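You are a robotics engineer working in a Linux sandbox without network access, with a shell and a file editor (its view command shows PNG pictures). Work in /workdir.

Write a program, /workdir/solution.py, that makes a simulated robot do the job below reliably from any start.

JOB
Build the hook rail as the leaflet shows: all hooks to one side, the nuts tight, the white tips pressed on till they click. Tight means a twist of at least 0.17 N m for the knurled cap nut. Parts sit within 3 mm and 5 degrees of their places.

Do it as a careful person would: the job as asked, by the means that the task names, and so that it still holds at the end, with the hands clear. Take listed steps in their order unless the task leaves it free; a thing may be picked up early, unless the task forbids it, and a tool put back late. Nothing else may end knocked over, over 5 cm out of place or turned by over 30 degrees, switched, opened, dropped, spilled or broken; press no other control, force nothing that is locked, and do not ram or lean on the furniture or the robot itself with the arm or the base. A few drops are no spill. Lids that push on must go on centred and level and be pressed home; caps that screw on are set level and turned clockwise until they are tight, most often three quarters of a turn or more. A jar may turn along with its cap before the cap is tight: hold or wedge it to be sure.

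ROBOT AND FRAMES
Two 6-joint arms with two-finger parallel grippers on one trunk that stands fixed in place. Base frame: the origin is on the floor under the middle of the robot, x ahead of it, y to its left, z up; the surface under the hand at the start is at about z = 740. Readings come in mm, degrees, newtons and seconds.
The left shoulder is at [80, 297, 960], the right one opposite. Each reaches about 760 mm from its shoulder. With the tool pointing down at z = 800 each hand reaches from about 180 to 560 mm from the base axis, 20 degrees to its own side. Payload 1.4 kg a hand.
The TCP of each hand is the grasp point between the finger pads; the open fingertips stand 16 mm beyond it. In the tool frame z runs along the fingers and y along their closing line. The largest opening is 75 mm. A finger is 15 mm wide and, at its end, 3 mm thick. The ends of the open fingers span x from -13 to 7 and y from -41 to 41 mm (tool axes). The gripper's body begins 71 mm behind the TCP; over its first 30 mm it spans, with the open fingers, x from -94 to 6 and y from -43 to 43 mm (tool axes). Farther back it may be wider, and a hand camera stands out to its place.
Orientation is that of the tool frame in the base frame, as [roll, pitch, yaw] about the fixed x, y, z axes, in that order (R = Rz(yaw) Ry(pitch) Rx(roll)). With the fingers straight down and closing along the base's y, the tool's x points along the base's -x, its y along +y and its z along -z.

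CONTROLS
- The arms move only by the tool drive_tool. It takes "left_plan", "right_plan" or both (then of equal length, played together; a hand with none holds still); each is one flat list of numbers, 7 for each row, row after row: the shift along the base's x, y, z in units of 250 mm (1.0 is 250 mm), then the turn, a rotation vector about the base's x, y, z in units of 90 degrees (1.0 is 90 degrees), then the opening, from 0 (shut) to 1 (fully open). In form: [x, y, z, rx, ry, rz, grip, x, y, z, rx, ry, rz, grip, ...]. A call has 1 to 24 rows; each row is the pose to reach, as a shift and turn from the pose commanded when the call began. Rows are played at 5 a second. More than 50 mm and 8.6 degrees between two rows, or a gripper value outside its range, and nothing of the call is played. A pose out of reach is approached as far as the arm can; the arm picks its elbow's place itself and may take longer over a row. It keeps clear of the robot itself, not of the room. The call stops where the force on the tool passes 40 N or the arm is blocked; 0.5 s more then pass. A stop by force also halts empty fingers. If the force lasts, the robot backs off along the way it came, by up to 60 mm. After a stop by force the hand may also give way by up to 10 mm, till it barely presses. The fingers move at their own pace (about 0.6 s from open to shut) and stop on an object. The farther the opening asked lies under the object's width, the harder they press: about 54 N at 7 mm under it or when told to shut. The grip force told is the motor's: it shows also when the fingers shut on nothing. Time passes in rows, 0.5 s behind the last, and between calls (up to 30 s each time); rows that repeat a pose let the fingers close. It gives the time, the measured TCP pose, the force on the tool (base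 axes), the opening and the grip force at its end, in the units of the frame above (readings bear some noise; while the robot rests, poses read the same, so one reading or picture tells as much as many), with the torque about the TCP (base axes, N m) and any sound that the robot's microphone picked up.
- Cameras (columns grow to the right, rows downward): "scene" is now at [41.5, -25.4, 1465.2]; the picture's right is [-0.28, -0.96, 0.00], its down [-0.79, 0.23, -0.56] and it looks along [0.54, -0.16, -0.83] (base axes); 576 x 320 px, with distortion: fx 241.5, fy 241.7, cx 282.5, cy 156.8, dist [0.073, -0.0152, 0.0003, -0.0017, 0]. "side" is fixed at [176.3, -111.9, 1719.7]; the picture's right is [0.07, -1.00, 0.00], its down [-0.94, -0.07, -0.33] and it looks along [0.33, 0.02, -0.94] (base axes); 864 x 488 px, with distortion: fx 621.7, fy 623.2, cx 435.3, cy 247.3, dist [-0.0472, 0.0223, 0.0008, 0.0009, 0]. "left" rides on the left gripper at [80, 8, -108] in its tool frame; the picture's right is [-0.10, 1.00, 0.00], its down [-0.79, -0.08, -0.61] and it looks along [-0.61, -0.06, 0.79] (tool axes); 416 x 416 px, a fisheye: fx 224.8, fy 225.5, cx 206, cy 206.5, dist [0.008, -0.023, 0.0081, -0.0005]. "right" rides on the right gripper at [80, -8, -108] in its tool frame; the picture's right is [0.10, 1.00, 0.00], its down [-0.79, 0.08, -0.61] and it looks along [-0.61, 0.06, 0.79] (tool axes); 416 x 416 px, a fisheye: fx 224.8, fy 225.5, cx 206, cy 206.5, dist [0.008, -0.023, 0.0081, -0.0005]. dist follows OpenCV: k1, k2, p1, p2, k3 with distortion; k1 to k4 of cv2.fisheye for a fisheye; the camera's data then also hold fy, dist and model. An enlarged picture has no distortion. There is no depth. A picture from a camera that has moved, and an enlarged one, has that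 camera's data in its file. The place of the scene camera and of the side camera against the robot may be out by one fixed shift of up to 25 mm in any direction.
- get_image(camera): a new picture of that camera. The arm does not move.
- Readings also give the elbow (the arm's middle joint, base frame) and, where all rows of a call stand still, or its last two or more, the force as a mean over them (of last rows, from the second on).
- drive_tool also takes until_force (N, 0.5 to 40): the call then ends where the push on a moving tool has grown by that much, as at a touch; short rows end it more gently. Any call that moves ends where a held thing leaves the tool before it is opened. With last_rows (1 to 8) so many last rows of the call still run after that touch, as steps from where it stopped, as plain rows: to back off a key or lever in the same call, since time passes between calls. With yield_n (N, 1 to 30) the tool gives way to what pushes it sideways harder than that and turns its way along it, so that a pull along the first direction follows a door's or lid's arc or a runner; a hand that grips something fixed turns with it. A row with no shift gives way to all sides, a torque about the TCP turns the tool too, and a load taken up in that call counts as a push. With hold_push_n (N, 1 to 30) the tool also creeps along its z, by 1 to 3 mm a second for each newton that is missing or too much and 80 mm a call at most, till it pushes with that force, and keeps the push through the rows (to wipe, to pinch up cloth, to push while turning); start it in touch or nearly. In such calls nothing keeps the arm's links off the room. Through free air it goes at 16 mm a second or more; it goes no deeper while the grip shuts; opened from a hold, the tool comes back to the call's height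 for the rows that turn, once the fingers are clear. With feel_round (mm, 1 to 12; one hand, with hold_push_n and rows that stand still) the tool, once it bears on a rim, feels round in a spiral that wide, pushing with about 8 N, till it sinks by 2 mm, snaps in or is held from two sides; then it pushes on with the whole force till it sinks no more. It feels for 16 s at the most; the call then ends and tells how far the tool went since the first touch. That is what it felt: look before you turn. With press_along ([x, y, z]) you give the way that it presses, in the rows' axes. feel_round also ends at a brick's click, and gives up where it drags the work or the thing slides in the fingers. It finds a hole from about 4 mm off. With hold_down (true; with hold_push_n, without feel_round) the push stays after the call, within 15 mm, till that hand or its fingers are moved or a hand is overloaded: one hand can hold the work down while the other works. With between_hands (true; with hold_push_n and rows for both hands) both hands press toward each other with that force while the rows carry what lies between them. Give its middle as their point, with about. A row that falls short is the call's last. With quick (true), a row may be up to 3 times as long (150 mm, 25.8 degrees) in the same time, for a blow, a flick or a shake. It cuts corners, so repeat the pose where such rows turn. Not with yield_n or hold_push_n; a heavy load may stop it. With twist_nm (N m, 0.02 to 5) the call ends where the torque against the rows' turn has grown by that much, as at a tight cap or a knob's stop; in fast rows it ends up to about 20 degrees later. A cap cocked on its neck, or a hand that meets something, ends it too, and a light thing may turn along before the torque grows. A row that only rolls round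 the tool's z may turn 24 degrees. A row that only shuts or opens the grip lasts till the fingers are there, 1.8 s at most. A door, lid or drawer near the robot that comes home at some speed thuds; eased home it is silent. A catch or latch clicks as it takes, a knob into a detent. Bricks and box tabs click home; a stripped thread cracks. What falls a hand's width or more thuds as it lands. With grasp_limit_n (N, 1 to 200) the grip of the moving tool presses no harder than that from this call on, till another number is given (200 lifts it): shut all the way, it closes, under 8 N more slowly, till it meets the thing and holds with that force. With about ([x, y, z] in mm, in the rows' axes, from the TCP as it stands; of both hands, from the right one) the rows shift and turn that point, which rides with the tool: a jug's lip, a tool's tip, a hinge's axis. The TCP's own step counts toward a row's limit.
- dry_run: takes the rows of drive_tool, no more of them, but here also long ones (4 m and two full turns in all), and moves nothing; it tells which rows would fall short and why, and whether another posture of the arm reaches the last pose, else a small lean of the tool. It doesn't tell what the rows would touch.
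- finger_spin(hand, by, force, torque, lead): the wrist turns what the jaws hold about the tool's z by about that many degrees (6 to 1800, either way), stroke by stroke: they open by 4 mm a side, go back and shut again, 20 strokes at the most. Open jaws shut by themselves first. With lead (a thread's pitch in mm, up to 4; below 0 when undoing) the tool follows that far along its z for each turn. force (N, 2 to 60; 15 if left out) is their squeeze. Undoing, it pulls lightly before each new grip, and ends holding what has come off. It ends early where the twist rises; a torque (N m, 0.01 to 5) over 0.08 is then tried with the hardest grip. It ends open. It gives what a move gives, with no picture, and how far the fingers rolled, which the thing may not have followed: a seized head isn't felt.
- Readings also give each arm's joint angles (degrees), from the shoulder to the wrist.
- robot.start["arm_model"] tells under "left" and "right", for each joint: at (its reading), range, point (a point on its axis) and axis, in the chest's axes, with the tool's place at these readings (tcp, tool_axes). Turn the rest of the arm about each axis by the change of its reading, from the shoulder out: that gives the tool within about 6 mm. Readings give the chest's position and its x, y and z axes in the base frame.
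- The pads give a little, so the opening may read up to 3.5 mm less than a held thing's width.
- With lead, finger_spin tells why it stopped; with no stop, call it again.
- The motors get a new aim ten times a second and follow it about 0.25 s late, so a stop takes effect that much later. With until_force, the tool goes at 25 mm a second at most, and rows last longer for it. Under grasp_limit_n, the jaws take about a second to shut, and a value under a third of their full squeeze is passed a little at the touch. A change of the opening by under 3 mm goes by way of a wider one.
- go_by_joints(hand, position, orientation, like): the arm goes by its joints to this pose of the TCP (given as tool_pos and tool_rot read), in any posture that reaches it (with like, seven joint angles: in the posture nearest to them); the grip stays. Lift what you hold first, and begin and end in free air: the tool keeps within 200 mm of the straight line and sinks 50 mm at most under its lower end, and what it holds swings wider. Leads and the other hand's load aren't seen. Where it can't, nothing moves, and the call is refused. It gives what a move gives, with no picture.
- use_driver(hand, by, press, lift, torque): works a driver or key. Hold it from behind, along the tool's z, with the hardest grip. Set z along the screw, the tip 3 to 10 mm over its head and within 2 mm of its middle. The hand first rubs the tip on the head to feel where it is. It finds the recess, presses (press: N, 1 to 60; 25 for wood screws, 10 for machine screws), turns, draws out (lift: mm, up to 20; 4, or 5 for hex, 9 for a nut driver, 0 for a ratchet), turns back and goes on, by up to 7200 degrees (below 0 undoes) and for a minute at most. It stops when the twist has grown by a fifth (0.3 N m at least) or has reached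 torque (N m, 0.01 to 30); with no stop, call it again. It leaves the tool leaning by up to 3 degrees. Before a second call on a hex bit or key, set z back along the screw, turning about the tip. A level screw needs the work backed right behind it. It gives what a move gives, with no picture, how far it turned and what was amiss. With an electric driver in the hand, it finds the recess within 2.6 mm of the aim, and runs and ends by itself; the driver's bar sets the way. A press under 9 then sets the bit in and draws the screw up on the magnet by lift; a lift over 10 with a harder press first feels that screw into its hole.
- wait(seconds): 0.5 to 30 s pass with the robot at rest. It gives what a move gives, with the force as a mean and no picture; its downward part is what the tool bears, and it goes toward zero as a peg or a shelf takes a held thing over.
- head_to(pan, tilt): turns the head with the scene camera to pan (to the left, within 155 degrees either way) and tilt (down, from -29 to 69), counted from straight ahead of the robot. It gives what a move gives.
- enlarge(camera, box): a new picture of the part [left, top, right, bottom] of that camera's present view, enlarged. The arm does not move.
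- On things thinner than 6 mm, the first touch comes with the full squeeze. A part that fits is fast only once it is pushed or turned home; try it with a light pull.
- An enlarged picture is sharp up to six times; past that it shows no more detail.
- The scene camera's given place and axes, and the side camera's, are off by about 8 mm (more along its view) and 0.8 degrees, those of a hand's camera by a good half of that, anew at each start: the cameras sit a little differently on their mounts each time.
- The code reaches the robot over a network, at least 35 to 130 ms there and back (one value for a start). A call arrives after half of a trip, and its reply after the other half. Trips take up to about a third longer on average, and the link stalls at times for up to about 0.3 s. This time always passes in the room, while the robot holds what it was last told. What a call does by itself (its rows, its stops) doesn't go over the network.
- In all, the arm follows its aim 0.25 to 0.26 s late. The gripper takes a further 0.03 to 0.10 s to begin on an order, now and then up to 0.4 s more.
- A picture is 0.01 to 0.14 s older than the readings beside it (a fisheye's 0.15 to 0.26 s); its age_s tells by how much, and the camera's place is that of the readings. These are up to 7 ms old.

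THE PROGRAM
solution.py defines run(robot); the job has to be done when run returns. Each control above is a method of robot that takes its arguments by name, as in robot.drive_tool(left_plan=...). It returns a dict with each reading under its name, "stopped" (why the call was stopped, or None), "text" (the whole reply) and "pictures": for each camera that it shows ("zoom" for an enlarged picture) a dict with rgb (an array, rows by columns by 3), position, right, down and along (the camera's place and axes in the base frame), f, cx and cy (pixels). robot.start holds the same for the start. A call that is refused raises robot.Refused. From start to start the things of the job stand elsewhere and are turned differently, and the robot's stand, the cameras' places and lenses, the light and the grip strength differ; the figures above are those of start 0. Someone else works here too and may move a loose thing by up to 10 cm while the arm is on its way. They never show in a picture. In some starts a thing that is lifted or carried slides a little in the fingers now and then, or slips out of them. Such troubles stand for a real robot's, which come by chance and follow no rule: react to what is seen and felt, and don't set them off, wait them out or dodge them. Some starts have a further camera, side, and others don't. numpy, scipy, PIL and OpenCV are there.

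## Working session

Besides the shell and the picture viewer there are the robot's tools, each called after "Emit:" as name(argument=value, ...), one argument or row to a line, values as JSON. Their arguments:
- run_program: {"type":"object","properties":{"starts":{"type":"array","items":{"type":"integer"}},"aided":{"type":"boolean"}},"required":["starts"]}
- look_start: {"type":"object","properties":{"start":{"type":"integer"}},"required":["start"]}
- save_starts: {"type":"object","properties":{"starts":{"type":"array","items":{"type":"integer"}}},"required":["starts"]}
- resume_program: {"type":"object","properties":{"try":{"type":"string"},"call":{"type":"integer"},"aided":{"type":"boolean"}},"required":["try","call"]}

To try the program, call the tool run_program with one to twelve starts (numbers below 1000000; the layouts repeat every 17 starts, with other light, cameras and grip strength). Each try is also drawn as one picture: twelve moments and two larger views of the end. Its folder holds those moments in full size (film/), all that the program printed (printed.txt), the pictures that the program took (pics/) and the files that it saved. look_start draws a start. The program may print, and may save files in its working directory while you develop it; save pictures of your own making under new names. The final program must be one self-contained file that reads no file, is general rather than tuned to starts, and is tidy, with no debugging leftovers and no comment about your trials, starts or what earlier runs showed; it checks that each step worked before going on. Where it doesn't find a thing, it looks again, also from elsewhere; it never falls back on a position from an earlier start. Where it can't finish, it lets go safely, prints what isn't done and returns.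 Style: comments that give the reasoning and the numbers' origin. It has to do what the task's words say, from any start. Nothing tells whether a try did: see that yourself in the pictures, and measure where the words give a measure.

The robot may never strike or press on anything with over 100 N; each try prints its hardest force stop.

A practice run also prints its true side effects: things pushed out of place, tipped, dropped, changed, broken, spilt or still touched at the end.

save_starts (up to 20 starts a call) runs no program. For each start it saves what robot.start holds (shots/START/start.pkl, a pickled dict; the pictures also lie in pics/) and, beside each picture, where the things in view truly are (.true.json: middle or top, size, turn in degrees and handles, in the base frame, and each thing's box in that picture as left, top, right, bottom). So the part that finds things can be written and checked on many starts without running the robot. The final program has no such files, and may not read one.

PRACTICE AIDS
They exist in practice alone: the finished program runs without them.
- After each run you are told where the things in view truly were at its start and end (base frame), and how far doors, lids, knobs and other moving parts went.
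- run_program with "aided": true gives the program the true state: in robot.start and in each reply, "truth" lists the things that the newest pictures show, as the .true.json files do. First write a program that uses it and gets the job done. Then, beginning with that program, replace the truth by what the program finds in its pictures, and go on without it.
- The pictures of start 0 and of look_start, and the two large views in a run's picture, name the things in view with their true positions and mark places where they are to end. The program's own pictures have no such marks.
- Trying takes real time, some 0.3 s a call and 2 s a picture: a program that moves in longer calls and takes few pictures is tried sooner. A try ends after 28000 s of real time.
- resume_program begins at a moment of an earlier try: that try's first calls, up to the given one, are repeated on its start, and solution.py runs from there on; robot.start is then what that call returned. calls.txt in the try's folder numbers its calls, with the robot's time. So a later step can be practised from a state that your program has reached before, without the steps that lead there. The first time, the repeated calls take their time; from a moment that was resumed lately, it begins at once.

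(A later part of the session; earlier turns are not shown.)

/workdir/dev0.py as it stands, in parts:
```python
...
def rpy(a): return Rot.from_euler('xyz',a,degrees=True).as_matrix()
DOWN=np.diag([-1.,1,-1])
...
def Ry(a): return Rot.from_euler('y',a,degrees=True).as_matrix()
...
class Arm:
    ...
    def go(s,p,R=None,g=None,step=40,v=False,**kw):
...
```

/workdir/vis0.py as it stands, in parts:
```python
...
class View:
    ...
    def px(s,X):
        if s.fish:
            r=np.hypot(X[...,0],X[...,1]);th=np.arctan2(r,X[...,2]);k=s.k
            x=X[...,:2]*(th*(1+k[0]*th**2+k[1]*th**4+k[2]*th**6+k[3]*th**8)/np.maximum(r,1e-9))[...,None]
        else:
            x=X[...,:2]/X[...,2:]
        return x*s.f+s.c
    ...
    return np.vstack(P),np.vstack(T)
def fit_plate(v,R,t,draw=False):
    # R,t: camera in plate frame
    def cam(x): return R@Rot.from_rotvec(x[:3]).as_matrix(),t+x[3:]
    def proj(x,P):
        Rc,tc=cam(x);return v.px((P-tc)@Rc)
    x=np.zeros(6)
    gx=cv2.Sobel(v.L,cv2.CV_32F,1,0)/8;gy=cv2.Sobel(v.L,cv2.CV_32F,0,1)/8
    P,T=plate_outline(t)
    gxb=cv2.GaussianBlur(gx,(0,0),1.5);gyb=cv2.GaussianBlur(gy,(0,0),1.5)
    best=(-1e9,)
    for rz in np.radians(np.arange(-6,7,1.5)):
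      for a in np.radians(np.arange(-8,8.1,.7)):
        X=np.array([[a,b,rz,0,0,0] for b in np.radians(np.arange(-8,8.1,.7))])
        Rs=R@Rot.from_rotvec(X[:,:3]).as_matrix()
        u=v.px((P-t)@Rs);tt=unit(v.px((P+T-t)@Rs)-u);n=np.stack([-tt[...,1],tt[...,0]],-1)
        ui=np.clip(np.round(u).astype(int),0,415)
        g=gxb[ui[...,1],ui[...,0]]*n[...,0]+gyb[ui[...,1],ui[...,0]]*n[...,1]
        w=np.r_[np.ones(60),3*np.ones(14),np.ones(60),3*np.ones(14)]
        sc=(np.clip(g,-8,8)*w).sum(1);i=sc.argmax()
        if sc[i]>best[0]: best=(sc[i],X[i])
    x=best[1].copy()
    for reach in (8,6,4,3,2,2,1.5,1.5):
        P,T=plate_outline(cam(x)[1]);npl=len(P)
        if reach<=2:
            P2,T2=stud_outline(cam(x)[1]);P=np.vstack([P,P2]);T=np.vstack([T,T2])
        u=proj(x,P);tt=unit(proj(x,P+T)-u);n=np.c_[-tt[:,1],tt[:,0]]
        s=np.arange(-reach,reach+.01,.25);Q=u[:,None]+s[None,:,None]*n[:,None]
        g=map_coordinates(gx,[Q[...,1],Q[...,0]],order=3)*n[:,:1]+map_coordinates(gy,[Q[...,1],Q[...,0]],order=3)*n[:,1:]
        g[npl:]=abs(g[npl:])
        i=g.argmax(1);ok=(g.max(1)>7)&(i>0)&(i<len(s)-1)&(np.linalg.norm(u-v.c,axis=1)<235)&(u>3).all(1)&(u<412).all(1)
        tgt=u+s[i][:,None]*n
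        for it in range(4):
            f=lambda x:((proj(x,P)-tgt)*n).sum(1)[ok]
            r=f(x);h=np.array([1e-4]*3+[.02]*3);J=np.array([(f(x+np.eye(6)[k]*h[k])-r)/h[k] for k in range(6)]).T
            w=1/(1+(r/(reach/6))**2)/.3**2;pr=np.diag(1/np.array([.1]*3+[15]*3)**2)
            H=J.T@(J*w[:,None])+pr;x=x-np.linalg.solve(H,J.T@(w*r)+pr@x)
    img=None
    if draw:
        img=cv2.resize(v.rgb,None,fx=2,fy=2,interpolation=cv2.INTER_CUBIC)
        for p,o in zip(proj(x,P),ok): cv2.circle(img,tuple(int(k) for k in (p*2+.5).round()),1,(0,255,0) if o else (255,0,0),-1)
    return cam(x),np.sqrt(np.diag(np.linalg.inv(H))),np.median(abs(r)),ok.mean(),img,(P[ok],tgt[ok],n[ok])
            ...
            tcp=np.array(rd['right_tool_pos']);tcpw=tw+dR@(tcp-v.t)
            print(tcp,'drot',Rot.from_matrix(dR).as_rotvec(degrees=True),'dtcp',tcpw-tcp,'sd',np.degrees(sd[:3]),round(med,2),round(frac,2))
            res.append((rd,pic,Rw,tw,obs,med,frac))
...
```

View /workdir/pics/m.png

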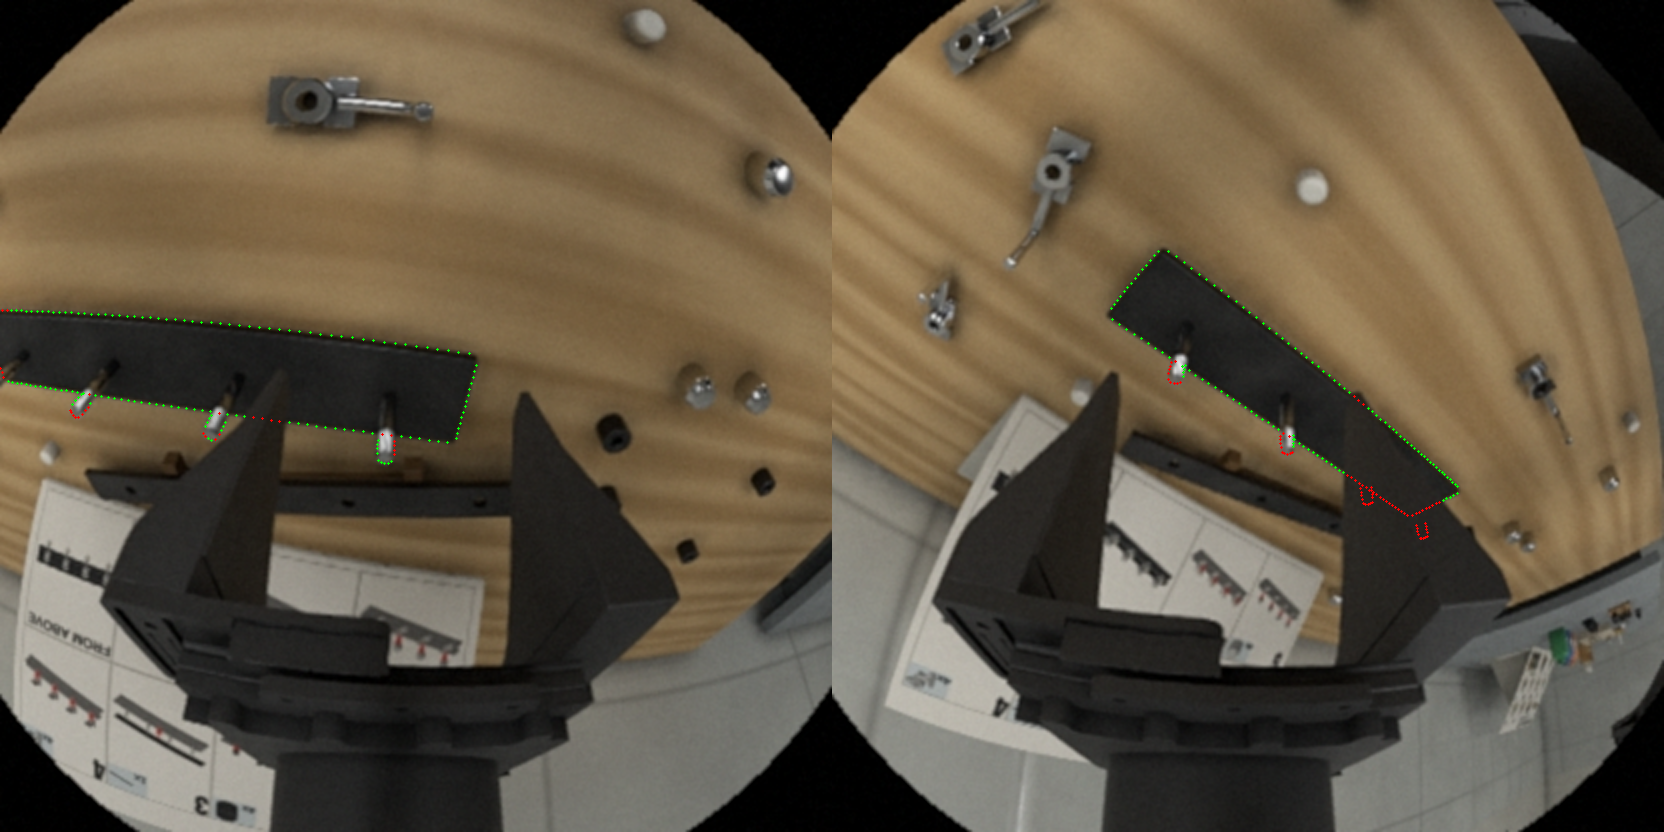

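```bash
cd /workdir; python3 - <<'EOF'
s=open('vis0.py').read()
s=s.replace("tgt=u+s[i][:,None]*n","ii=np.clip(i,1,len(s)-2);ar=np.arange(len(i));a,b,c=g[ar,ii-1],g[ar,ii],g[ar,ii+1];sub=np.clip(.5*(a-c)/np.minimum(a-2*b+c,-1e-6),-1,1)*.25\n        tgt=u+(s[i]+sub)[:,None]*n")
s=s.replace("for reach in (8,6,4,3,2,2,1.5,1.5):","for reach in (8,6,4,3,3,2.5,2.5,2,2):").replace("if reach<=2:","if reach<=2.5:").replace("(reach/6)","(reach/4)").replace("range(4):\n            f","range(6):\n            f")
s=s.replace("            print(tcp","            if 0: print(tcp")
open('vis0.py','w').write(s)
EOF
python3 vis0.py runs/004_start0 runs/004_start3 runs/004_start10
cat > bund.py <<'EOF'
import pickle,sys,numpy as np
from vis0 import *
from scipy.optimize import least_squares
def rot(a,ang): return Rot.from_rotvec(np.array(a,float)*ang).as_matrix()
PT=np.array([[60,-300,960],[80,-300,960],[80,-300,1224],[325,-300,1284],[325,-300,1210],[325,-300,1175.]])
AX=np.array([[0,0,1],[0,1,0],[0,1,0],[0,1,0],[-1,0,0],[0,0,-1.]])
Q0=np.array([0,0,90,90,90,0.]);TCP=np.array([281,-300,1043.7]);DOWN=np.diag([-1.,1,-1])
def fk(q):
    R=np.eye(3);t=np.zeros(3);pts=[];axs=[]
    for i in range(6):
        pts.append(R@PT[i]+t);axs.append(R@AX[i])
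        r=rot(AX[i],np.radians(q[i]-Q0[i]));t=R@(PT[i]-r@PT[i])+t;R=R@r
    return R@DOWN,R@TCP+t,np.array(pts),np.array(axs)
for run in sys.argv[1:]:
    Rp,tp,res=pickle.load(open(run+'/cal2.pkl','rb'))
    data=[]
    for rd,pic,Rw,tw,obs,med,frac in res:
        q=np.delete(rd['right_joint angles'],2);R,t,pts,axs=fk(q);v=View(pic)
        Rt=Rot.from_euler('xyz',rd['right_tool_rot'],degrees=True).as_matrix()
        data.append((q,v,obs,pts,axs,np.array(rd['right_tool_pos']),Rt,Rw,tw))
        if len(data)==1: print('fk check',t-rd['right_tool_pos'],Rot.from_matrix(R@Rt.T).as_rotvec(degrees=True),'med',np.median([r[5] for r in res]))
    def model(x,d):
        q,v,obs,pts,axs,tcp,Rt,_,_=d
        com=[(pts[3]+pts[2])/2,pts[4],(pts[5]+tcp)/2]
        tau=np.array([sum(m*np.cross(c-pts[j],[0,0,-9.81])@axs[j]/1000 for m,c in list(zip((1.2,.8,.8),com))[(0 if j<3 else 1 if j<4 else 2):]) for j in range(6)])
        dq=np.radians(x[:6]+x[15:21]*tau)
        R=np.eye(3);t=np.zeros(3)
        for i in range(6):
            r=rot(axs[i],dq[i]);t=R@(pts[i]-r@pts[i])+t;R=R@r
        Rc=R@v.R@Rot.from_rotvec(x[6:9],degrees=True).as_matrix();tc=R@(v.t+Rt@x[9:12])+t
        Rq=Rp@rot([0,0,1],np.radians(x[14]));tq=tp+[x[12],x[13],0]
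        return Rc,tc,Rq,tq
    for sg in (1e-4,.5):
        sig=np.array([3]*6+[.5]*3+[3]*3+[.4,.4,.4]+[sg]*6)
        def resid(x):
            out=[]
            for d in data:
                Rc,tc,Rq,tq=model(x,d);P,tg,n=d[2]
                out.append(((d[1].px((P@Rq.T+tq-tc)@Rc)-tg)*n).sum(1)/3)
            return np.r_[np.concatenate(out),x/sig]
        r=least_squares(resid,np.zeros(21),x_scale=sig)
        x=r.x;print(run,'q',x[:6],'camrot',x[6:9],'campos',x[9:12],'plate',x[12:15],'sag',x[15:],'rms px',np.sqrt(np.mean(r.fun[:-21]**2))*3)
    E=[]
    for d in data:
        Rc,tc,Rq,tq=model(x,d);Rw,tw=Rq@Rp.T@d[7],Rq@Rp.T@(d[8]-tp)+tq
        dR=Rw@Rc.T;P=np.array([*(d[5][:2]),770])
        E.append(np.r_[Rot.from_matrix(dR).as_rotvec(degrees=True),tw+dR@(P-tc)-P])
    E=np.array(E);print('resid sd',E.std(0),'max',abs(E).max(0))
EOF
python3 bund.py runs/004_start0 runs/004_start3 runs/004_start10
```

```text
fk check [-0.08  0.41  0.46] [ 0.11 -0.07  0.  ] med 0.08846614730961419
runs/004_start0 q [ 0.9   0.92 -0.54 -0.34  2.01 -1.94] camrot [0.12 0.6  0.24] campos [2.15 1.32 1.12] plate [-0.   -0.08  0.58] sag [-0.  0.  0.  0. -0. -0.] rms px 0.553394024112603
runs/004_start0 q [ 0.87  0.22 -0.19 -0.64  1.97 -1.97] camrot [0.16 0.51 0.15] campos [2.19 1.79 1.81] plate [-0.17 -0.15  0.58] sag [-0.    0.04  0.02  0.06 -0.3   0.  ] rms px 0.5396955949715788
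resid sd [0.3  0.7  0.32 1.43 1.07 2.43] max [0.71 2.26 0.91 3.82 2.64 6.67]
fk check [-0.03  0.03  0.22] [-0.02 -0.03  0.  ] med 0.08098371571406252
runs/004_start3 q [-0.69  1.73 -0.9   2.25  1.36 -3.63] camrot [ 0.51 -0.27 -0.72] campos [ 0.39  4.97 -8.95] plate [-4.63 -1.94  0.43] sag [-0. -0.  0.  0. -0.  0.] rms px 1.283306378929018
runs/004_start3 q [-0.39  2.19 -2.9   3.54  1.67 -3.41] camrot [ 0.5  -0.03 -0.41] campos [ 1.41  3.04 -2.7 ] plate [-3.84 -1.61  0.36] sag [ 0.   -0.08  0.15  0.82  0.14 -0.01] rms px 1.1989212814700283
resid sd [0.3  1.82 0.34 2.69 3.47 6.03] max [ 0.85  7.69  0.73 13.    6.22 29.09]
fk check [ 0.22 -0.07 -0.23] [ 0. -0. -0.] med 0.0927327154332834
runs/004_start10 q [ 0.37  0.22  0.07 -1.56 -0.51  0.59] camrot [0.27 1.34 0.81] campos [-0.82  2.72 -0.45] plate [ 2.5   0.92 -0.01] sag [ 0.  0. -0. -0. -0. -0.] rms px 0.7452258557163554
runs/004_start10 q [ 0.19 -1.71  1.48 -2.6  -0.69  0.38] camrot [0.47 1.01 0.44] campos [-1.31  4.83 -0.01] plate [1.77 0.63 0.09] sag [ 0.    0.13 -0.01  0.04 -0.35 -0.  ] rms px 0.6403378992134362
resid sd [0.2  0.47 0.26 0.83 1.77 1.64] max [0.62 1.23 0.79 2.45 4.58 4.36]
```

```bash
cd /workdir; python3 - <<'EOF'
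s=open('vis0.py').read()
s=s.replace("def fit_plate(v,R,t,draw=False):","def fit_plate(v,R,t,draw=False,search=True):")
s=s.replace("for rz in np.radians(np.arange(-6,7,1.5)):","for rz in np.radians(np.arange(-6,7,1.5)) if search else []:").replace("best=(-1e9,)","best=(-1e9,np.zeros(6))")
s=s.replace("for reach in (8,6,4,3,3,2.5,2.5,2,2):","for reach in (8,6,4,3,3,2.5,2.5,2,2) if search else (2.5,2.5,2,2,2):")
open('vis0.py','w').write(s)
s=open('bund.py').read()
s=s.replace("for sg in (1e-4,.5):","for it,sg in enumerate((1e-4,.5,.5,1e-4,.5)):")
s=s.replace("x=r.x;print(run","x=r.x\n        if it>=3: print(run").replace("x_scale=sig)","x_scale=sig,loss='soft_l1',f_scale=.1 if it<3 else 1)")
s=s.replace("    E=[]\n","""        if it<3:
          for i,d in enumerate(data):
            Rc,tc,Rq,tq=model(x,d)
            (R2,t2),sd,med,frac,img,obs=fit_plate(d[1],Rq.T@Rc,Rq.T@(tc-tq),False,False)
            data[i]=(d[0],d[1],obs,*d[3:7],Rp@R2,Rp@t2+tp)
    E=[]
""")
s+="    if run==sys.argv[1]:\n        for d,e in zip(data,E): print(d[0],e)\n"
open('bund.py','w').write(s)
EOF
python3 bund.py runs/004_start3 runs/004_start0 runs/004_start10
```

```text
fk check [-0.03  0.03  0.22] [-0.02 -0.03  0.  ] med 0.08098371571406252
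runs/004_start3 q [ 0.94  1.3  -0.57  3.47  1.97 -2.78] camrot [0.08 0.33 0.11] campos [ 4.45 -0.33 -5.83] plate [-18.15  -0.29   1.04] sag [ 0.  0.  0.  0. -0. -0.] rms px 0.6772381418639798
runs/004_start3 q [ 1.08 -0.57 -0.68  3.81  2.05 -2.74] camrot [0.28 0.21 0.04] campos [5.01 0.11 0.83] plate [-18.59  -0.29   1.07] sag [-0.    0.08  0.06  0.85  0.15  0.  ] rms px 0.5744182173533141
resid sd [0.34 0.48 0.34 0.54 1.36 1.09] max [0.73 1.05 0.74 1.27 3.01 2.27]
[38.2 43.6 75.9 60.2 89.5 38.1] [ 0.37 -0.11  0.29 -0.13 -0.62  0.67]
[11.3 35.7 85.  59.5 90.  11.7] [ 0.25 -0.92 -0.02  0.35  0.05 -1.45]
[15.9 33.8 86.2 60.  90.  15.8] [ 0.24 -0.87  0.2   0.1   0.62 -1.3 ]
[ 36.9  23.4 101.8  55.2  89.5  36.8] [-0.04  0.17  0.16  0.31 -1.15 -1.12]
[34.6 31.9 92.2 55.7 89.6 34.9] [ 0.49 -0.06  0.37 -0.22 -1.8   0.67]
[  5.4  21.7 106.5  52.1  90.2   5.7] [ 0.02 -0.05 -0.17 -0.17  0.38 -0.77]
[ 12.2   6.7 119.2  47.7  94.3  33.7] [-0.5   0.35 -0.53 -0.86  2.52  1.16]
[34.6 58.2 40.5 80.2 90.7 30.8] [ 0.14 -0.6   0.18 -1.02 -0.1  -0.46]
[ 46.   28.4  93.5  57.3 102.   84.1] [ 0.14  0.64  0.51 -0.76 -1.11  0.76]
[25.  26.6 89.9 59.9 99.  70.9] [ 0.17 -0.47  0.13  0.71 -0.27 -0.53]
[  3.    9.8 117.2  43.4  84.2 -31.4] [-0.34 -0.35 -0.45 -0.15  0.69 -0.74]
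[ 42.   20.  106.1  41.  100.5  39.7] [ 0.73  0.34  0.74 -1.27 -2.08  2.27]
[40.5 30.9 88.3 62.1 89.7 12.1] [ 0.48  0.19  0.44 -0.01 -1.74  1.3 ]
[  6.4  16.1 118.9  27.4  80.5 -27.2] [-0.09  0.29 -0.15 -0.85  0.09  1.07]
[ 19.8  26.7  99.7  48.5 102.2  68.4] [ 0.18 -1.05  0.05 -0.35 -0.6  -0.58]
[ 35.2  33.6  89.1  51.1 101.7  63.5] [ 0.63  0.03  0.43 -0.8  -0.93  1.56]
[ 40.7  35.   89.6  39.4 104.   40.7] [ 0.37  0.09  0.21 -0.71 -0.27  0.32]
[ 30.6  13.  125.1  20.3  95.2  12.5] [-0.25  0.46 -0.39  0.56  0.95  0.65]
[ 37.2  34.5  81.7  55.4 105.   61.3] [ 0.6  -0.03  0.26  0.02 -0.98  1.15]
[40.5 36.6 88.9 56.6 89.8  8.4] [ 0.54  0.06  0.38  0.05 -3.01  1.13]
[ 12.6  13.8 111.7  51.1  93.4  44.3] [ 0.03  0.01 -0.03  0.22  0.47 -0.78]
[ 14.6  -0.2 131.6  40.9  99.9  53. ] [-0.38  0.77 -0.5  -0.91  2.96  2.15]
fk check [-0.08  0.41  0.46] [ 0.11 -0.07  0.  ] med 0.08846614730961419
runs/004_start0 q [ 0.9   0.89 -0.49 -0.38  2.03 -1.8 ] camrot [0.16 0.7  0.17] campos [1.94 0.85 0.92] plate [ 0.04 -0.03  0.56] sag [-0.  0.  0.  0. -0. -0.] rms px 0.5154653427526614
runs/004_start0 q [ 0.89  0.09 -0.08 -0.61  2.   -1.87] camrot [0.21 0.58 0.11] campos [2.05 1.45 2.19] plate [-0.11 -0.09  0.56] sag [-0.    0.04  0.    0.15 -0.36  0.  ] rms px 0.4955634803511654
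resid sd [0.31 0.49 0.32 1.18 0.86 1.93] max [0.73 1.34 0.89 3.22 2.08 5.81]
fk check [ 0.22 -0.07 -0.23] [ 0. -0. -0.] med 0.0927327154332834
runs/004_start10 q [-0.28  0.41 -0.21 -1.78 -0.79  0.58] camrot [0.28 1.33 0.24] campos [-1.24  3.93 -0.45] plate [ 6.88  0.2  -0.23] sag [ 0.  0. -0. -0. -0. -0.] rms px 0.5340218189711402
runs/004_start10 q [-0.25 -1.14  0.9  -2.4  -0.86  0.3 ] camrot [0.42 0.99 0.22] campos [-1.31  5.5   0.36] plate [ 5.14  0.18 -0.11] sag [ 0.    0.1  -0.02  0.1  -0.29 -0.  ] rms px 0.46595870540108075
resid sd [0.17 0.59 0.17 0.86 0.57 1.92] max [0.39 2.2  0.41 3.28 1.65 8.62]
```

```bash
cd /workdir; python3 - <<'EOF'
s=open('bund.py').read()
s=s.replace("dq=np.radians(x[:6]+x[15:21]*tau)","dq=np.radians(x[:6]+x[15:21]*tau+x[27:33]*np.radians(q-QM)+x[33:39]*np.radians(q-QM)**2)")
s=s.replace("R=np.eye(3);t=np.zeros(3)\n        for i in range(6):\n            r=rot(axs","R=Rot.from_rotvec(x[21:24],degrees=True).as_matrix();t=x[24:27]+PT[0]-R@PT[0]\n        for i in range(6):\n            r=rot(axs")
s=s.replace("for it,sg in enumerate((1e-4,.5,.5,1e-4,.5)):","QM=np.mean([d[0] for d in data],0);e=1e-4\n    for it,(sg,br,bt,sc,s2) in enumerate(((e,e,20,e,e),(.5,1,20,2,e),(.5,1,20,2,e),(e,e,20,e,e),(.5,e,20,e,e),(e,2,20,e,e),(e,e,20,2,e),(.5,1,20,2,2))):")
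s=s.replace("[sg]*6)","[sg]*6+[br]*3+[bt]*3+[sc]*6+[s2]*6)").replace("np.zeros(21)","np.zeros(39)").replace(":-21",":-39")
s=s.replace("print(run,'q',x[:6],'camrot',x[6:9],'campos',x[9:12],'plate',x[12:15],'sag',x[15:],'rms px',np.sqrt(np.mean(r.fun[:-39]**2))*3)","print('q',x[:6],'cam',x[6:12],'pl',x[14].round(2),*[y for y in (x[15:21],x[21:27],x[27:33],x[33:]) if abs(y).max()>.01],'rms',(np.sqrt(np.mean(r.fun[:-39]**2))*3).round(2))")
s=s.replace("print(d[0],e)","dR=d[7]@d[1].R.T;print(d[0],Rot.from_matrix(dR).as_rotvec(degrees=True),d[8]+dR@(d[5]-d[1].t)-d[5],e)")
open('bund.py','w').write(s)
EOF
python3 bund.py runs/004_start3 runs/004_start0 runs/004_start10
```

```text
fk check [-0.03  0.03  0.22] [-0.02 -0.03  0.  ] med 0.08098371571406252
q [ 0.03  0.99 -0.8   4.03  2.08 -2.68] cam [ 0.04  0.45  0.23  4.62 -1.12 -6.17] pl 0.0 [ 0.   -0.    0.   16.27  6.71 -3.48] rms 0.67
q [ 0.11 -1.76  0.02  4.18  2.12 -2.68] cam [ 0.26  0.23  0.08  5.03 -0.13 -0.75] pl 0.0 [ 0.    0.13 -0.03  0.78 -0.16  0.  ] [ 0.   -0.    0.   17.69  7.18 -5.25] rms 0.57
q [ 0.12  2.15 -1.07  3.83  2.08 -2.67] cam [ 0.23  0.24  0.07  3.68  0.07 -7.48] pl -0.0 [ 0.74 -1.43  0.05 12.36  3.39 -9.59] rms 0.61
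q [ 0.08 -1.07 -0.34  4.7   2.14 -2.74] cam [ 0.45  0.2   0.07  3.63 -0.15 -6.94] pl 0.0 [  0.    -0.     0.    17.19   7.09 -14.57] [-0.06  0.8  -0.28 -0.76  0.75 -0.1 ] rms 0.57
q [ 0.22  0.3  -0.11  2.73  2.14 -2.61] cam [ 0.45  0.16  0.01  3.92  0.3  -1.29] pl -0.0 [-0.   -0.01  0.16  0.37 -0.15  0.  ] [ 0.34 -0.48  0.02 16.37  5.26 -0.57] [ 0.01 -0.01 -0.56 -0.68 -0.25 -0.18] [ 0.35 -0.45  0.5  -0.46  0.34  0.  ] rms 0.53
resid sd [0.38 0.51 0.32 0.51 1.34 1.18] max [0.73 0.91 0.63 1.41 3.43 3.63]
[38.2 43.6 75.9 60.2 89.5 38.1] [-3.26  1.73  3.2 ] [ 2.7  -9.55  1.27] [0.28 0.12 0.18 0.17 0.19 0.68]
[11.3 35.7 85.  59.5 90.  11.7] [-2.22  2.28  2.88] [-3.19 -3.8   0.71] [ 0.13 -0.85 -0.07  0.14 -0.33 -1.07]
[15.9 33.8 86.2 60.  90.  15.8] [-2.5   2.22  3.09] [-2.52 -4.29  0.89] [ 0.1  -0.67  0.15 -0.14  0.47 -0.77]
[ 36.9  23.4 101.8  55.2  89.5  36.8] [-3.47  1.97  3.09] [ 3.86 -8.88  1.02] [-0.14  0.42  0.05 -0.07 -0.35 -0.21]
[34.6 31.9 92.2 55.7 89.6 34.9] [-2.87  1.9   3.35] [  2.01 -10.72   2.38] [ 0.48  0.16  0.33 -0.51 -1.48  1.29]
[  5.4  21.7 106.5  52.1  90.2   5.7] [-2.02  3.31  2.78] [-2.26 -1.94  2.55] [-0.05  0.04 -0.18 -0.42 -0.13  0.06]
[ 12.2   6.7 119.2  47.7  94.3  33.7] [-3.23  3.7   2.15] [-2.6   1.94  2.26] [-0.73  0.52 -0.62 -1.41  2.73  2.63]
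[34.6 58.2 40.5 80.2 90.7 30.8] [-3.56  1.63  3.04] [-0.48 -9.02 -0.75] [ 0.17 -0.55  0.09 -0.78  0.3   0.42]
[ 46.   28.4  93.5  57.3 102.   84.1] [-3.94  2.22  3.38] [ 5.24 -7.74 -0.18] [-0.13  0.91  0.24 -0.61 -0.58  1.36]
[25.  26.6 89.9 59.9 99.  70.9] [-3.22  2.43  2.88] [-0.36 -3.18 -1.83] [-0.16 -0.21 -0.06  0.23 -0.34  0.05]
[  3.    9.8 117.2  43.4  84.2 -31.4] [-2.99  3.27  2.1 ] [-2.59 -2.91  0.15] [-0.43 -0.   -0.37 -0.68  0.25  0.99]
[ 42.   20.  106.1  41.  100.5  39.7] [-3.91  2.09  3.15] [  2.8  -13.38   0.29] [ 0.56  0.63  0.63 -1.24 -1.8   2.68]
[40.5 30.9 88.3 62.1 89.7 12.1] [-3.18  1.83  3.4 ] [  5.98 -13.37   4.38] [ 0.47  0.52  0.39 -0.37 -1.29  2.31]
[  6.4  16.1 118.9  27.4  80.5 -27.2] [-3.23  3.65  2.07] [-2.3  -4.86 -2.04] [-0.19  0.53 -0.04 -0.58 -0.4   1.52]
[ 19.8  26.7  99.7  48.5 102.2  68.4] [-3.07  2.29  2.71] [-2.64 -2.07 -2.23] [-0.17 -0.81 -0.13 -0.3  -0.6  -0.72]
[ 35.2  33.6  89.1  51.1 101.7  63.5] [-3.43  2.43  3.11] [ 0.83 -8.01 -0.23] [ 0.4   0.29  0.27 -0.57 -0.6   1.52]
[ 40.7  35.   89.6  39.4 104.   40.7] [-4.51  2.21  2.49] [  1.83 -10.92  -3.42] [ 0.22  0.4   0.16 -0.25 -0.06 -0.09]
[ 30.6  13.  125.1  20.3  95.2  12.5] [-4.78  2.93  1.66] [ 2.4 -8.  -2.9] [-0.42  0.78 -0.37  0.88  1.5   0.75]
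[ 37.2  34.5  81.7  55.4 105.   61.3] [-3.79  2.39  2.81] [ 1.7  -9.2  -1.45] [ 0.36  0.22  0.1   0.25 -0.82  1.28]
[40.5 36.6 88.9 56.6 89.8  8.4] [-2.99  1.75  3.44] [  6.12 -15.14   4.63] [ 0.68  0.42  0.42  0.03 -2.86  1.67]
[ 12.6  13.8 111.7  51.1  93.4  44.3] [-2.63  3.23  2.72] [-1.85 -0.06  0.45] [-0.29  0.19 -0.2  -0.35  0.72  0.5 ]
[ 14.6  -0.2 131.6  40.9  99.9  53. ] [-3.27  4.14  2.11] [-1.27  2.9   2.29] [-0.64  0.91 -0.63 -0.88  3.43  3.63]
fk check [-0.08  0.41  0.46] [ 0.11 -0.07  0.  ] med 0.08846614730961419
q [ 0.32  1.06 -0.26 -0.72  2.   -1.84] cam [0.16 0.68 0.17 2.   0.9  1.2 ] pl 0.01 [ 0.   -0.    0.   -1.5   4.39  2.51] rms 0.51
q [ 0.35  0.05 -0.01 -0.66  2.01 -1.85] cam [0.21 0.6  0.13 2.17 1.28 2.51] pl 0.01 [ 0.    0.04  0.    0.16 -0.3   0.  ] [ 0.    0.    0.   -1.02  4.43  0.7 ] rms 0.49
q [ 0.32  1.44 -0.33 -0.82  1.99 -1.85] cam [0.21 0.51 0.09 1.86 1.75 0.89] pl 0.0 [ 0.37 -0.28  0.14 -1.78  1.96  1.55] rms 0.5
q [ 0.36 -0.03  0.27 -0.47  2.01 -1.87] cam [0.25 0.58 0.13 2.13 1.17 1.78] pl 0.01 [ 0.    0.    0.    0.15  4.89 -2.35] [ 0.17  0.34 -0.17 -0.33  0.32  0.02] rms 0.49
q [ 0.46 -0.58 -0.21  0.06  2.03 -1.82] cam [0.25 0.5  0.08 2.25 1.73 2.47] pl -0.0 [ 0.    0.1  -0.05  0.02 -0.2   0.  ] [ 0.3   0.04  0.05 -0.    2.36 -2.31] [ 0.11 -0.07  0.03 -0.44  0.21 -0.01] [ 0.33  0.02  0.02 -0.46  1.3   0.11] rms 0.47
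resid sd [0.32 0.49 0.31 1.1  0.79 1.79] max [0.68 1.14 0.79 2.87 1.72 4.7 ]
fk check [ 0.22 -0.07 -0.23] [ 0. -0. -0.] med 0.0927327154332834
q [-0.15  0.69  0.36 -2.69 -0.89  0.38] cam [ 0.33  1.12  0.24 -1.19  4.9   0.45] pl 0.0 [ 0.   -0.   -0.   -6.55 -1.45  4.81] rms 0.5
q [-0.21 -0.72  0.65 -2.58 -0.92  0.2 ] cam [ 0.42  0.95  0.2  -1.27  5.83  1.39] pl 0.01 [ 0.    0.08  0.02  0.17 -0.1  -0.  ] [ 0.    0.   -0.   -6.01 -1.09  2.22] rms 0.46
q [-0.06  1.05  0.18 -2.67 -0.89  0.31] cam [ 0.39  0.98  0.22 -1.44  5.58  0.15] pl 0.0 [ 0.25 -0.41 -0.03 -7.86 -2.79  2.72] rms 0.49
q [-0.16 -0.27  1.16 -2.9  -0.89  0.26] cam [ 0.37  1.01  0.22 -1.27  5.39  0.8 ] pl 0.01 [ 0.    0.   -0.   -4.94 -0.62  2.78] [ 0.22 -0.18 -0.5  -0.45  0.13  0.06] rms 0.45
q [-0.13 -0.48  1.16 -3.16 -0.9   0.25] cam [ 0.33  0.99  0.2  -0.97  5.55  2.  ] pl 0.0 [ 0.    0.02  0.06  0.   -0.18 -0.  ] [ 0.02  0.11 -0.01 -4.01 -0.83  5.2 ] [ 0.29 -0.08 -0.37 -0.43 -0.04  0.07] [ 0.07 -0.58  0.33 -0.38 -0.38  0.03] rms 0.44
resid sd [0.17 0.57 0.15 0.86 0.5  1.86] max [0.32 2.15 0.35 2.97 1.36 8.18]
```

```bash
cd /workdir
mkdir -p src; cat > src/10_kin.py <<'EOF'
import numpy as np
import cv2
from scipy.ndimage import map_coordinates
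from scipy.optimize import least_squares
from scipy.spatial.transform import Rotation

# ---------------------------------------------------------------- geometry
# All lengths are in mm, all angles in degrees.

UP = np.array([0.0, 0.0, 1.0])
DOWN = np.diag([-1.0, 1.0, -1.0])    # tool axes: fingers down, camera toward the robot
TABLE = 740.0                        # the calibration makes this the table's height


def unit(v):
    return v / np.maximum(np.linalg.norm(v, axis=-1, keepdims=True), 1e-9)


def norm(v):
    return np.linalg.norm(v, axis=-1)


def wrap(angle, period=360.0):
    return (angle + period / 2) % period - period / 2


def heading(v):
    return np.degrees(np.arctan2(v[..., 1], v[..., 0]))


def flat(angle):
    """Level unit vector with this heading."""
    a = np.radians(angle)
    return np.stack([np.cos(a), np.sin(a), 0 * a], -1)


def turn(axis, angle):
    """Rotation about x (0), y (1) or z (2); takes arrays of angles too."""
    a = np.radians(np.asarray(angle, float))
    i, j = (axis + 1) % 3, (axis + 2) % 3
    m = np.zeros(a.shape + (3, 3))
    m[..., axis, axis] = 1
    m[..., i, i] = m[..., j, j] = np.cos(a)
    m[..., j, i] = np.sin(a)
    m[..., i, j] = -np.sin(a)
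    return m


def from_rotvec(v):
    return Rotation.from_rotvec(v, degrees=True).as_matrix()


def to_rotvec(m):
    return Rotation.from_matrix(m).as_rotvec(degrees=True)


def attitude(yaw, tilt=0.0, roll=0.0):
    """Tool axes. yaw: where the camera looks; tilt swings the fingers that way,
    about their closing line; roll lifts one end of the closing line."""
    return turn(2, yaw) @ turn(0, roll) @ turn(1, -np.asarray(tilt, float)) @ DOWN


# ---------------------------------------------------------------- kinematics
# Link lengths as robot.start["arm_model"] gives them; both arms are alike.

SHOULDER_OUT, UPPER_ARM, FOREARM = 20.0, 264.0, float(np.hypot(245, 60))
FOREARM_KINK = float(np.degrees(np.arctan2(60, 245)))
WRIST_LINK = 74.0
WRIST_TO_TCP = np.array([44.0, 0.0, 166.3])      # tool axes
# Joint ranges: pan, shoulder, elbow, wrist pitch, wrist yaw (0 = straight), roll.
# The elbow's lower end is where the arm is stretched out.
JOINT_LOW = np.array([-120.0, -60.0, FOREARM_KINK, -88.0, -88.0, -118.0])
JOINT_HIGH = np.array([120.0, 118.0, 165.0, 88.0, 88.0, 118.0])


def forward(q):
    """TCP position (from the top of the pan axis) and tool axes for joint angles q."""
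    upper = np.radians(q[..., 1])
    fore = np.radians(q[..., 1] + q[..., 2] - FOREARM_KINK)
    pitch = q[..., 1] + q[..., 2] + q[..., 3]
    link = np.radians(pitch)
    out = SHOULDER_OUT + UPPER_ARM * np.sin(upper) + FOREARM * np.sin(fore) + WRIST_LINK * np.sin(link)
    up = UPPER_ARM * np.cos(upper) + FOREARM * np.cos(fore) + WRIST_LINK * np.cos(link)
    axes = turn(2, q[..., 0]) @ turn(1, pitch - 180) @ turn(0, q[..., 4]) @ turn(2, q[..., 5]) @ DOWN
    return flat(q[..., 0]) * out[..., None] + UP * up[..., None] + axes @ WRIST_TO_TCP, axes


def inverse(pos, axes):
    """Joint angles, elbow up. Out of reach, the elbow comes out under its lower end."""
    wrist = pos - axes @ WRIST_TO_TCP
    pan = heading(wrist)
    local = turn(2, -pan) @ axes
    pitch = np.degrees(np.arctan2(local[..., 0, 2], local[..., 2, 2])) % 360
    yaw = np.degrees(np.arcsin(np.clip(local[..., 1, 2], -1, 1)))
    rest = turn(0, -yaw) @ turn(1, 180 - pitch) @ local @ DOWN
    out = norm(wrist[..., :2]) - SHOULDER_OUT - WRIST_LINK * np.sin(np.radians(pitch))
    up = wrist[..., 2] - WRIST_LINK * np.cos(np.radians(pitch))
    cos_bend = (out ** 2 + up ** 2 - UPPER_ARM ** 2 - FOREARM ** 2) / (2 * UPPER_ARM * FOREARM)
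    bend = np.arccos(np.clip(cos_bend, -1, 1))
    shoulder = np.degrees(np.arctan2(out, up)
                          - np.arctan2(FOREARM * np.sin(bend), UPPER_ARM + FOREARM * np.cos(bend)))
    elbow = np.degrees(bend) + FOREARM_KINK - 100 * np.maximum(cos_bend - 1, 0)
    return np.stack([pan, shoulder, elbow, pitch - shoulder - elbow, yaw, heading(rest[..., 0])], -1)

EOF
cat > t.py <<'EOF'
exec(open('src/10_kin.py').read())
np.set_printoptions(precision=2,suppress=True,linewidth=160)
R=Rotation.from_euler('xyz',[-179.6,-0.1,179.7],degrees=True).as_matrix()
q=inverse(np.array([283,-427.1,1003.2])-[60,-300,960],R);print(q,forward(q))
q=np.random.uniform([-50,0,30,0,-60,-110],[50,80,120,80,60,110],(1000,6));p,R=forward(q);print(np.percentile(abs(inverse(p,R)-q).max(1),[50,90,99]))
# max reach vs orientation
for z,bend in ((765,15),(765,25),(830,25)):
  for tilt in (-40,-20,0,10,20,30,40,45,50,55):
    best=[]
    for yaw in (0,30,60,90,110):
        r=np.arange(100,800.);q=inverse(np.c_[r,0*r,0*r+z-960],np.tile(attitude(yaw,tilt),(len(r),1,1)))
        ok=((q>JOINT_LOW+[0,0,bend,3,3,3])&(q<JOINT_HIGH-3)).all(1)
        best.append((int(r[ok].min()),int(r[ok].max())) if ok.any() else None)
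    print(z,bend,tilt,best)
EOF
python3 t.py
cat dev0.py > solution.py; cat >> solution.py <<'EOF'
def run(robot):
    import sys
    sys.stdout=open('log.txt','w')
    A=Arm(robot,'right')
    A.go([400,-290,900],DOWN,g=0)
    def err(): return np.array(A.last['right_tool_pos'])-A.p
    def rows(L,**kw):
        A.last=robot.drive_tool(right_plan=[float(x) for d in L for x in (*(np.array(d)/250),0,0,0,A.g)],**kw);A.p=A.p+L[-1];return A.last
    rng=np.random.default_rng(0)
    for mode in range(4):
        E=[]
        for i in range(6):
            d=rng.uniform(-20,20,3);d=np.array([400,-290,860])+d-A.p
            if mode==0: rows([d,d,d])
            if mode==1: rows([d*k/6 for k in range(1,7)]+[d,d])
            if mode==2: rows([d]+[d+np.array([np.cos(k*np.pi/2),np.sin(k*np.pi/2),0])*4*.75**k for k in range(10)]+[d,d])
            if mode==3:
                tg=A.p+d;rows([d,d,d]);h=[]
                for k in range(4):
                    e=np.array(A.last['right_tool_pos'])-tg;h.append(np.linalg.norm(e[:2]));rows([-e*.7]*2)
                print(np.array(h),np.array(A.last['right_tool_pos'])-tg)
            E.append(err())
        print('mode',mode,np.sqrt((np.array(E)**2).mean(0)))
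    # stiffness against the table
    for tilt in (0,12):
        A.go([290,-230,800],Ry(-tilt)@DOWN,v=True)
        r=A.go([290,-230,745],step=5,v=True,until_force=6);print(r['text'] if tilt==0 else '')
        p0=np.array(r['right_tool_pos'])
        for k in range(6):
            r=rows([[0,0,0 if k==0 else -2]]*3);print(np.array(r['right_tool_pos'])-p0,r['right_tool_rot'],r['right_wrist_force'],r['right_moment'],r['stopped'])
        r=rows([[0,0,20],[0,0,40],[0,0,40]]);print(np.array(r['right_tool_pos'])-p0,r['right_tool_rot'])
        A.p=np.array(r['right_tool_pos']);A.R=rpy(r['right_tool_rot'])
        A.go(p0+[0,0,4],v=True)
        r=rows([[0,0,0]]*12,hold_push_n=15);print('push',np.array(r['right_tool_pos'])-p0,r['right_tool_rot'],r['right_wrist_force'],r['right_moment'],r['stopped'],r['time_s']);print(r['text'][:300] if tilt==0 else '')
        r=rows([[0,0,0]]*3);print('after',np.array(r['right_tool_pos'])-p0,r['right_tool_rot'],r['right_wrist_force'],r['right_moment'],r['stopped'])
        r=rows([[0,0,20],[0,0,40],[0,0,40]]);print(np.array(r['right_tool_pos'])-p0,r['right_tool_rot'])
        A.p=np.array(r['right_tool_pos']);A.R=rpy(r['right_tool_rot'])
    sys.stdout.flush()
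EOF
```

```text
[-25.27   5.23  93.86  80.83  -0.4   24.97] (array([ 223. , -127.1,   43.2]), array([[-1.  ,  0.01, -0.  ],
       [ 0.01,  1.  , -0.01],
       [ 0.  , -0.01, -1.  ]]))
[0. 0. 0.]
765 15 -40 [(100, 295), (100, 316), (100, 386), (100, 495), (100, 569)]
765 15 -20 [(100, 399), (100, 415), (100, 458), (104, 517), (155, 561)]
765 15 0 [(111, 485), (115, 491), (128, 506), (148, 527), (164, 543)]
765 15 10 [(152, 527), (152, 528), (153, 528), (153, 529), (154, 529)]
765 15 20 [(195, 570), (189, 565), (172, 549), (149, 528), (223, 514)]
765 15 30 [(240, 612), (226, 601), (185, 569), (135, 524), None]
765 15 40 [(282, 652), (260, 635), (190, 587), (205, 516), None]
765 15 45 [(301, 670), (276, 652), (188, 595), (263, 511), None]
765 15 50 [(318, 687), (290, 667), (179, 603), (331, 505), None]
765 15 55 [(332, 702), (303, 681), (152, 611), (415, 495), None]
765 25 -40 [(100, 295), (100, 316), (100, 386), (100, 486), (100, 560)]
765 25 -20 [(100, 399), (100, 412), (100, 450), (104, 509), (155, 553)]
765 25 0 [(111, 477), (115, 483), (128, 498), (148, 520), (164, 535)]
765 25 10 [(152, 519), (152, 520), (153, 520), (153, 521), (154, 522)]
765 25 20 [(195, 562), (189, 557), (172, 541), (149, 520), (223, 506)]
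765 25 30 [(240, 604), (226, 593), (185, 561), (135, 516), None]
765 25 40 [(282, 644), (260, 628), (190, 579), (205, 508), None]
765 25 45 [(301, 662), (276, 644), (188, 587), (263, 503), None]
765 25 50 [(318, 679), (290, 659), (179, 595), (331, 497), None]
765 25 55 [(332, 695), (303, 673), (152, 603), (415, 489), None]
830 25 -40 [(100, 260), (100, 282), (100, 358), (100, 485), (100, 559)]
830 25 -20 [(100, 373), (100, 391), (100, 441), (100, 502), (112, 546)]
830 25 0 [(100, 467), (100, 473), (100, 488), (100, 509), (116, 525)]
830 25 10 [(103, 509), (103, 509), (103, 510), (104, 510), (104, 511)]
830 25 20 [(150, 552), (142, 546), (121, 531), (100, 509), (223, 495)]
830 25 30 [(203, 596), (185, 584), (134, 551), (112, 506), None]
830 25 40 [(257, 637), (229, 621), (137, 570), (205, 499), None]
830 25 45 [(282, 657), (251, 638), (131, 580), (263, 495), None]
830 25 50 [(306, 676), (272, 655), (131, 589), (331, 487), None]
830 25 55 [(327, 693), (292, 671), (152, 598), (415, 471), None]
```

Emit:
run_program(
  starts=[0,3],
)

```text
start 0: the program crashed; ended at 2 s after 2 calls; force stops 0; side effects: none; picture: runs/005_start0/film.png
truly, at the start (base frame, mm): wall plate middle [487.0, -138.0, 768.0], turned -90.0 degrees; face bar middle [575.0, -70.0, 757.0], turned -81.0 degrees; rail spacer middle [523.0, 303.0, 748.0], turned -119.0 degrees; rail hook middle [403.0, -452.0, 760.0], turned -122.0 degrees; rail spacer middle [493.0, 129.0, 748.0], turned 161.0 degrees; rail hook middle [586.0, -410.0, 760.0], turned -82.0 degrees; rail spacer middle [556.0, 154.0, 748.0], turned 39.0 degrees; rail hook middle [341.0, -45.0, 760.0], turned -179.0 degrees; rail spacer middle [620.0, 281.0, 748.0], turned 179.0 degrees; rail hook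 middle [467.0, -377.0, 760.0], turned 100.0 degrees; knurled cap nut middle [711.0, 160.0, 751.0], turned 44.0 degrees; hook tip middle [293.0, -337.0, 748.0], turned 42.0 degrees; knurled cap nut middle [448.0, 168.0, 751.0], turned 7.0 degrees; hook tip middle [377.0, -276.0, 748.0], turned -166.0 degrees; knurled cap nut middle [443.0, 219.0, 751.0], turned 146.0 degrees; hook tip middle [276.0, 68.0, 748.0], turned -169.0 degrees
truly, at the end (base frame, mm): wall plate middle [487.0, -138.0, 768.0], turned -90.0 degrees; face bar middle [575.0, -70.0, 757.0], turned -81.0 degrees; rail spacer middle [523.0, 303.0, 748.0], turned -119.0 degrees; rail hook middle [403.0, -452.0, 760.0], turned -122.0 degrees; rail spacer middle [493.0, 129.0, 748.0], turned 161.0 degrees; rail hook middle [586.0, -410.0, 760.0], turned -82.0 degrees; rail spacer middle [556.0, 154.0, 748.0], turned 39.0 degrees; rail hook middle [341.0, -45.0, 760.0], turned -179.0 degrees; rail spacer middle [620.0, 281.0, 748.0], turned 179.0 degrees; rail hook middle [467.0, -377.0, 760.0], turned 100.0 degrees; knurled cap nut middle [711.0, 160.0, 751.0], turned 44.0 degrees; hook tip middle [293.0, -337.0, 748.0], turned 42.0 degrees; knurled cap nut middle [448.0, 168.0, 751.0], turned 7.0 degrees; hook tip middle [377.0, -276.0, 748.0], turned -166.0 degrees; knurled cap nut middle [443.0, 219.0, 751.0], turned 146.0 degrees; hook tip middle [276.0, 68.0, 748.0], turned -169.0 degrees
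Traceback (most recent call last):
  File "solution.py", line 52, in run
    if mode==0: rows([d,d,d])
                ~~~~^^^^^^^^^
  File "solution.py", line 46, in rows
    A.last=robot.drive_tool(right_plan=[float(x) for d in L for x in (*(np.array(d)/250),0,0,0,A.g)],**kw);A.p=A.p+L[-1];return A.last
           ~~~~~~~~~~~~~~~~^^^^^^^^^^^^^^^^^^^^^^^^^^^^^^^^^^^^^^^^^^^^^^^^^^^^^^^^^^^^^^^^^^^^^^^^^^^^^^^
Refused: row 1 steps farther than a row can; nothing moved

start 3: the program crashed; ended at 2 s after 2 calls; force stops 0; side effects: none; picture: runs/005_start3/film.png
truly, at the start (base frame, mm): wall plate middle [430.0, -150.0, 768.0], turned -90.0 degrees; face bar middle [521.0, -100.0, 757.0], turned -89.0 degrees; rail spacer middle [334.0, -41.0, 748.0], turned -64.0 degrees; rail hook middle [279.0, -348.0, 760.0], turned 92.0 degrees; rail spacer middle [376.0, 167.0, 748.0], turned -37.0 degrees; rail hook middle [594.0, -368.0, 760.0], turned 31.0 degrees; rail spacer middle [339.0, 122.0, 748.0], turned 76.0 degrees; rail hook middle [374.0, -564.0, 760.0], turned 117.0 degrees; rail spacer middle [589.0, 28.0, 748.0], turned 107.0 degrees; rail hook middle [557.0, -483.0, 760.0], turned -108.0 degrees; knurled cap nut middle [301.0, 61.0, 751.0], turned -91.0 degrees; hook tip middle [298.0, 118.0, 748.0], turned -134.0 degrees; knurled cap nut middle [548.0, 133.0, 751.0], turned 55.0 degrees; hook tip middle [230.0, -2.0, 748.0], turned 136.0 degrees; knurled cap nut middle [653.0, 90.0, 751.0], turned -38.0 degrees; hook tip middle [331.0, -103.0, 748.0], turned 135.0 degrees
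truly, at the end (base frame, mm): wall plate middle [430.0, -150.0, 768.0], turned -90.0 degrees; face bar middle [521.0, -100.0, 757.0], turned -89.0 degrees; rail spacer middle [334.0, -41.0, 748.0], turned -64.0 degrees; rail hook middle [279.0, -348.0, 760.0], turned 92.0 degrees; rail spacer middle [376.0, 167.0, 748.0], turned -37.0 degrees; rail hook middle [594.0, -368.0, 760.0], turned 31.0 degrees; rail spacer middle [339.0, 122.0, 748.0], turned 76.0 degrees; rail hook middle [374.0, -564.0, 760.0], turned 117.0 degrees; rail spacer middle [589.0, 28.0, 748.0], turned 107.0 degrees; rail hook middle [557.0, -483.0, 760.0], turned -108.0 degrees; knurled cap nut middle [301.0, 61.0, 751.0], turned -91.0 degrees; hook tip middle [298.0, 118.0, 748.0], turned -134.0 degrees; knurled cap nut middle [548.0, 133.0, 751.0], turned 55.0 degrees; hook tip middle [230.0, -2.0, 748.0], turned 136.0 degrees; knurled cap nut middle [653.0, 90.0, 751.0], turned -38.0 degrees; hook tip middle [331.0, -103.0, 748.0], turned 135.0 degrees
Traceback (most recent call last):
  File "solution.py", line 52, in run
    if mode==0: rows([d,d,d])
                ~~~~^^^^^^^^^
  File "solution.py", line 46, in rows
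    A.last=robot.drive_tool(right_plan=[float(x) for d in L for x in (*(np.array(d)/250),0,0,0,A.g)],**kw);A.p=A.p+L[-1];return A.last
           ~~~~~~~~~~~~~~~~^^^^^^^^^^^^^^^^^^^^^^^^^^^^^^^^^^^^^^^^^^^^^^^^^^^^^^^^^^^^^^^^^^^^^^^^^^^^^^^
Refused: row 1 steps farther than a row can; nothing moved
```

```bash
cd /workdir; cat runs/005_start0/log.txt | grep -v '^left\|^chest'; grep -v '^left\|^chest\|^right' runs/005_start3/log.txt
```

```text
(no output)
```

```bash
cd /workdir; sed -i 's/A.go(\[400,-290,900\],DOWN,g=0)/A.go([400,-290,860],DOWN,g=0)/; s/rng.uniform(-20,20,3)/rng.uniform(-13,13,3)/; s/open(.log.txt.,.w.)/open("log.txt","w",buffering=1)/' solution.py
```

```text
(no output)
```

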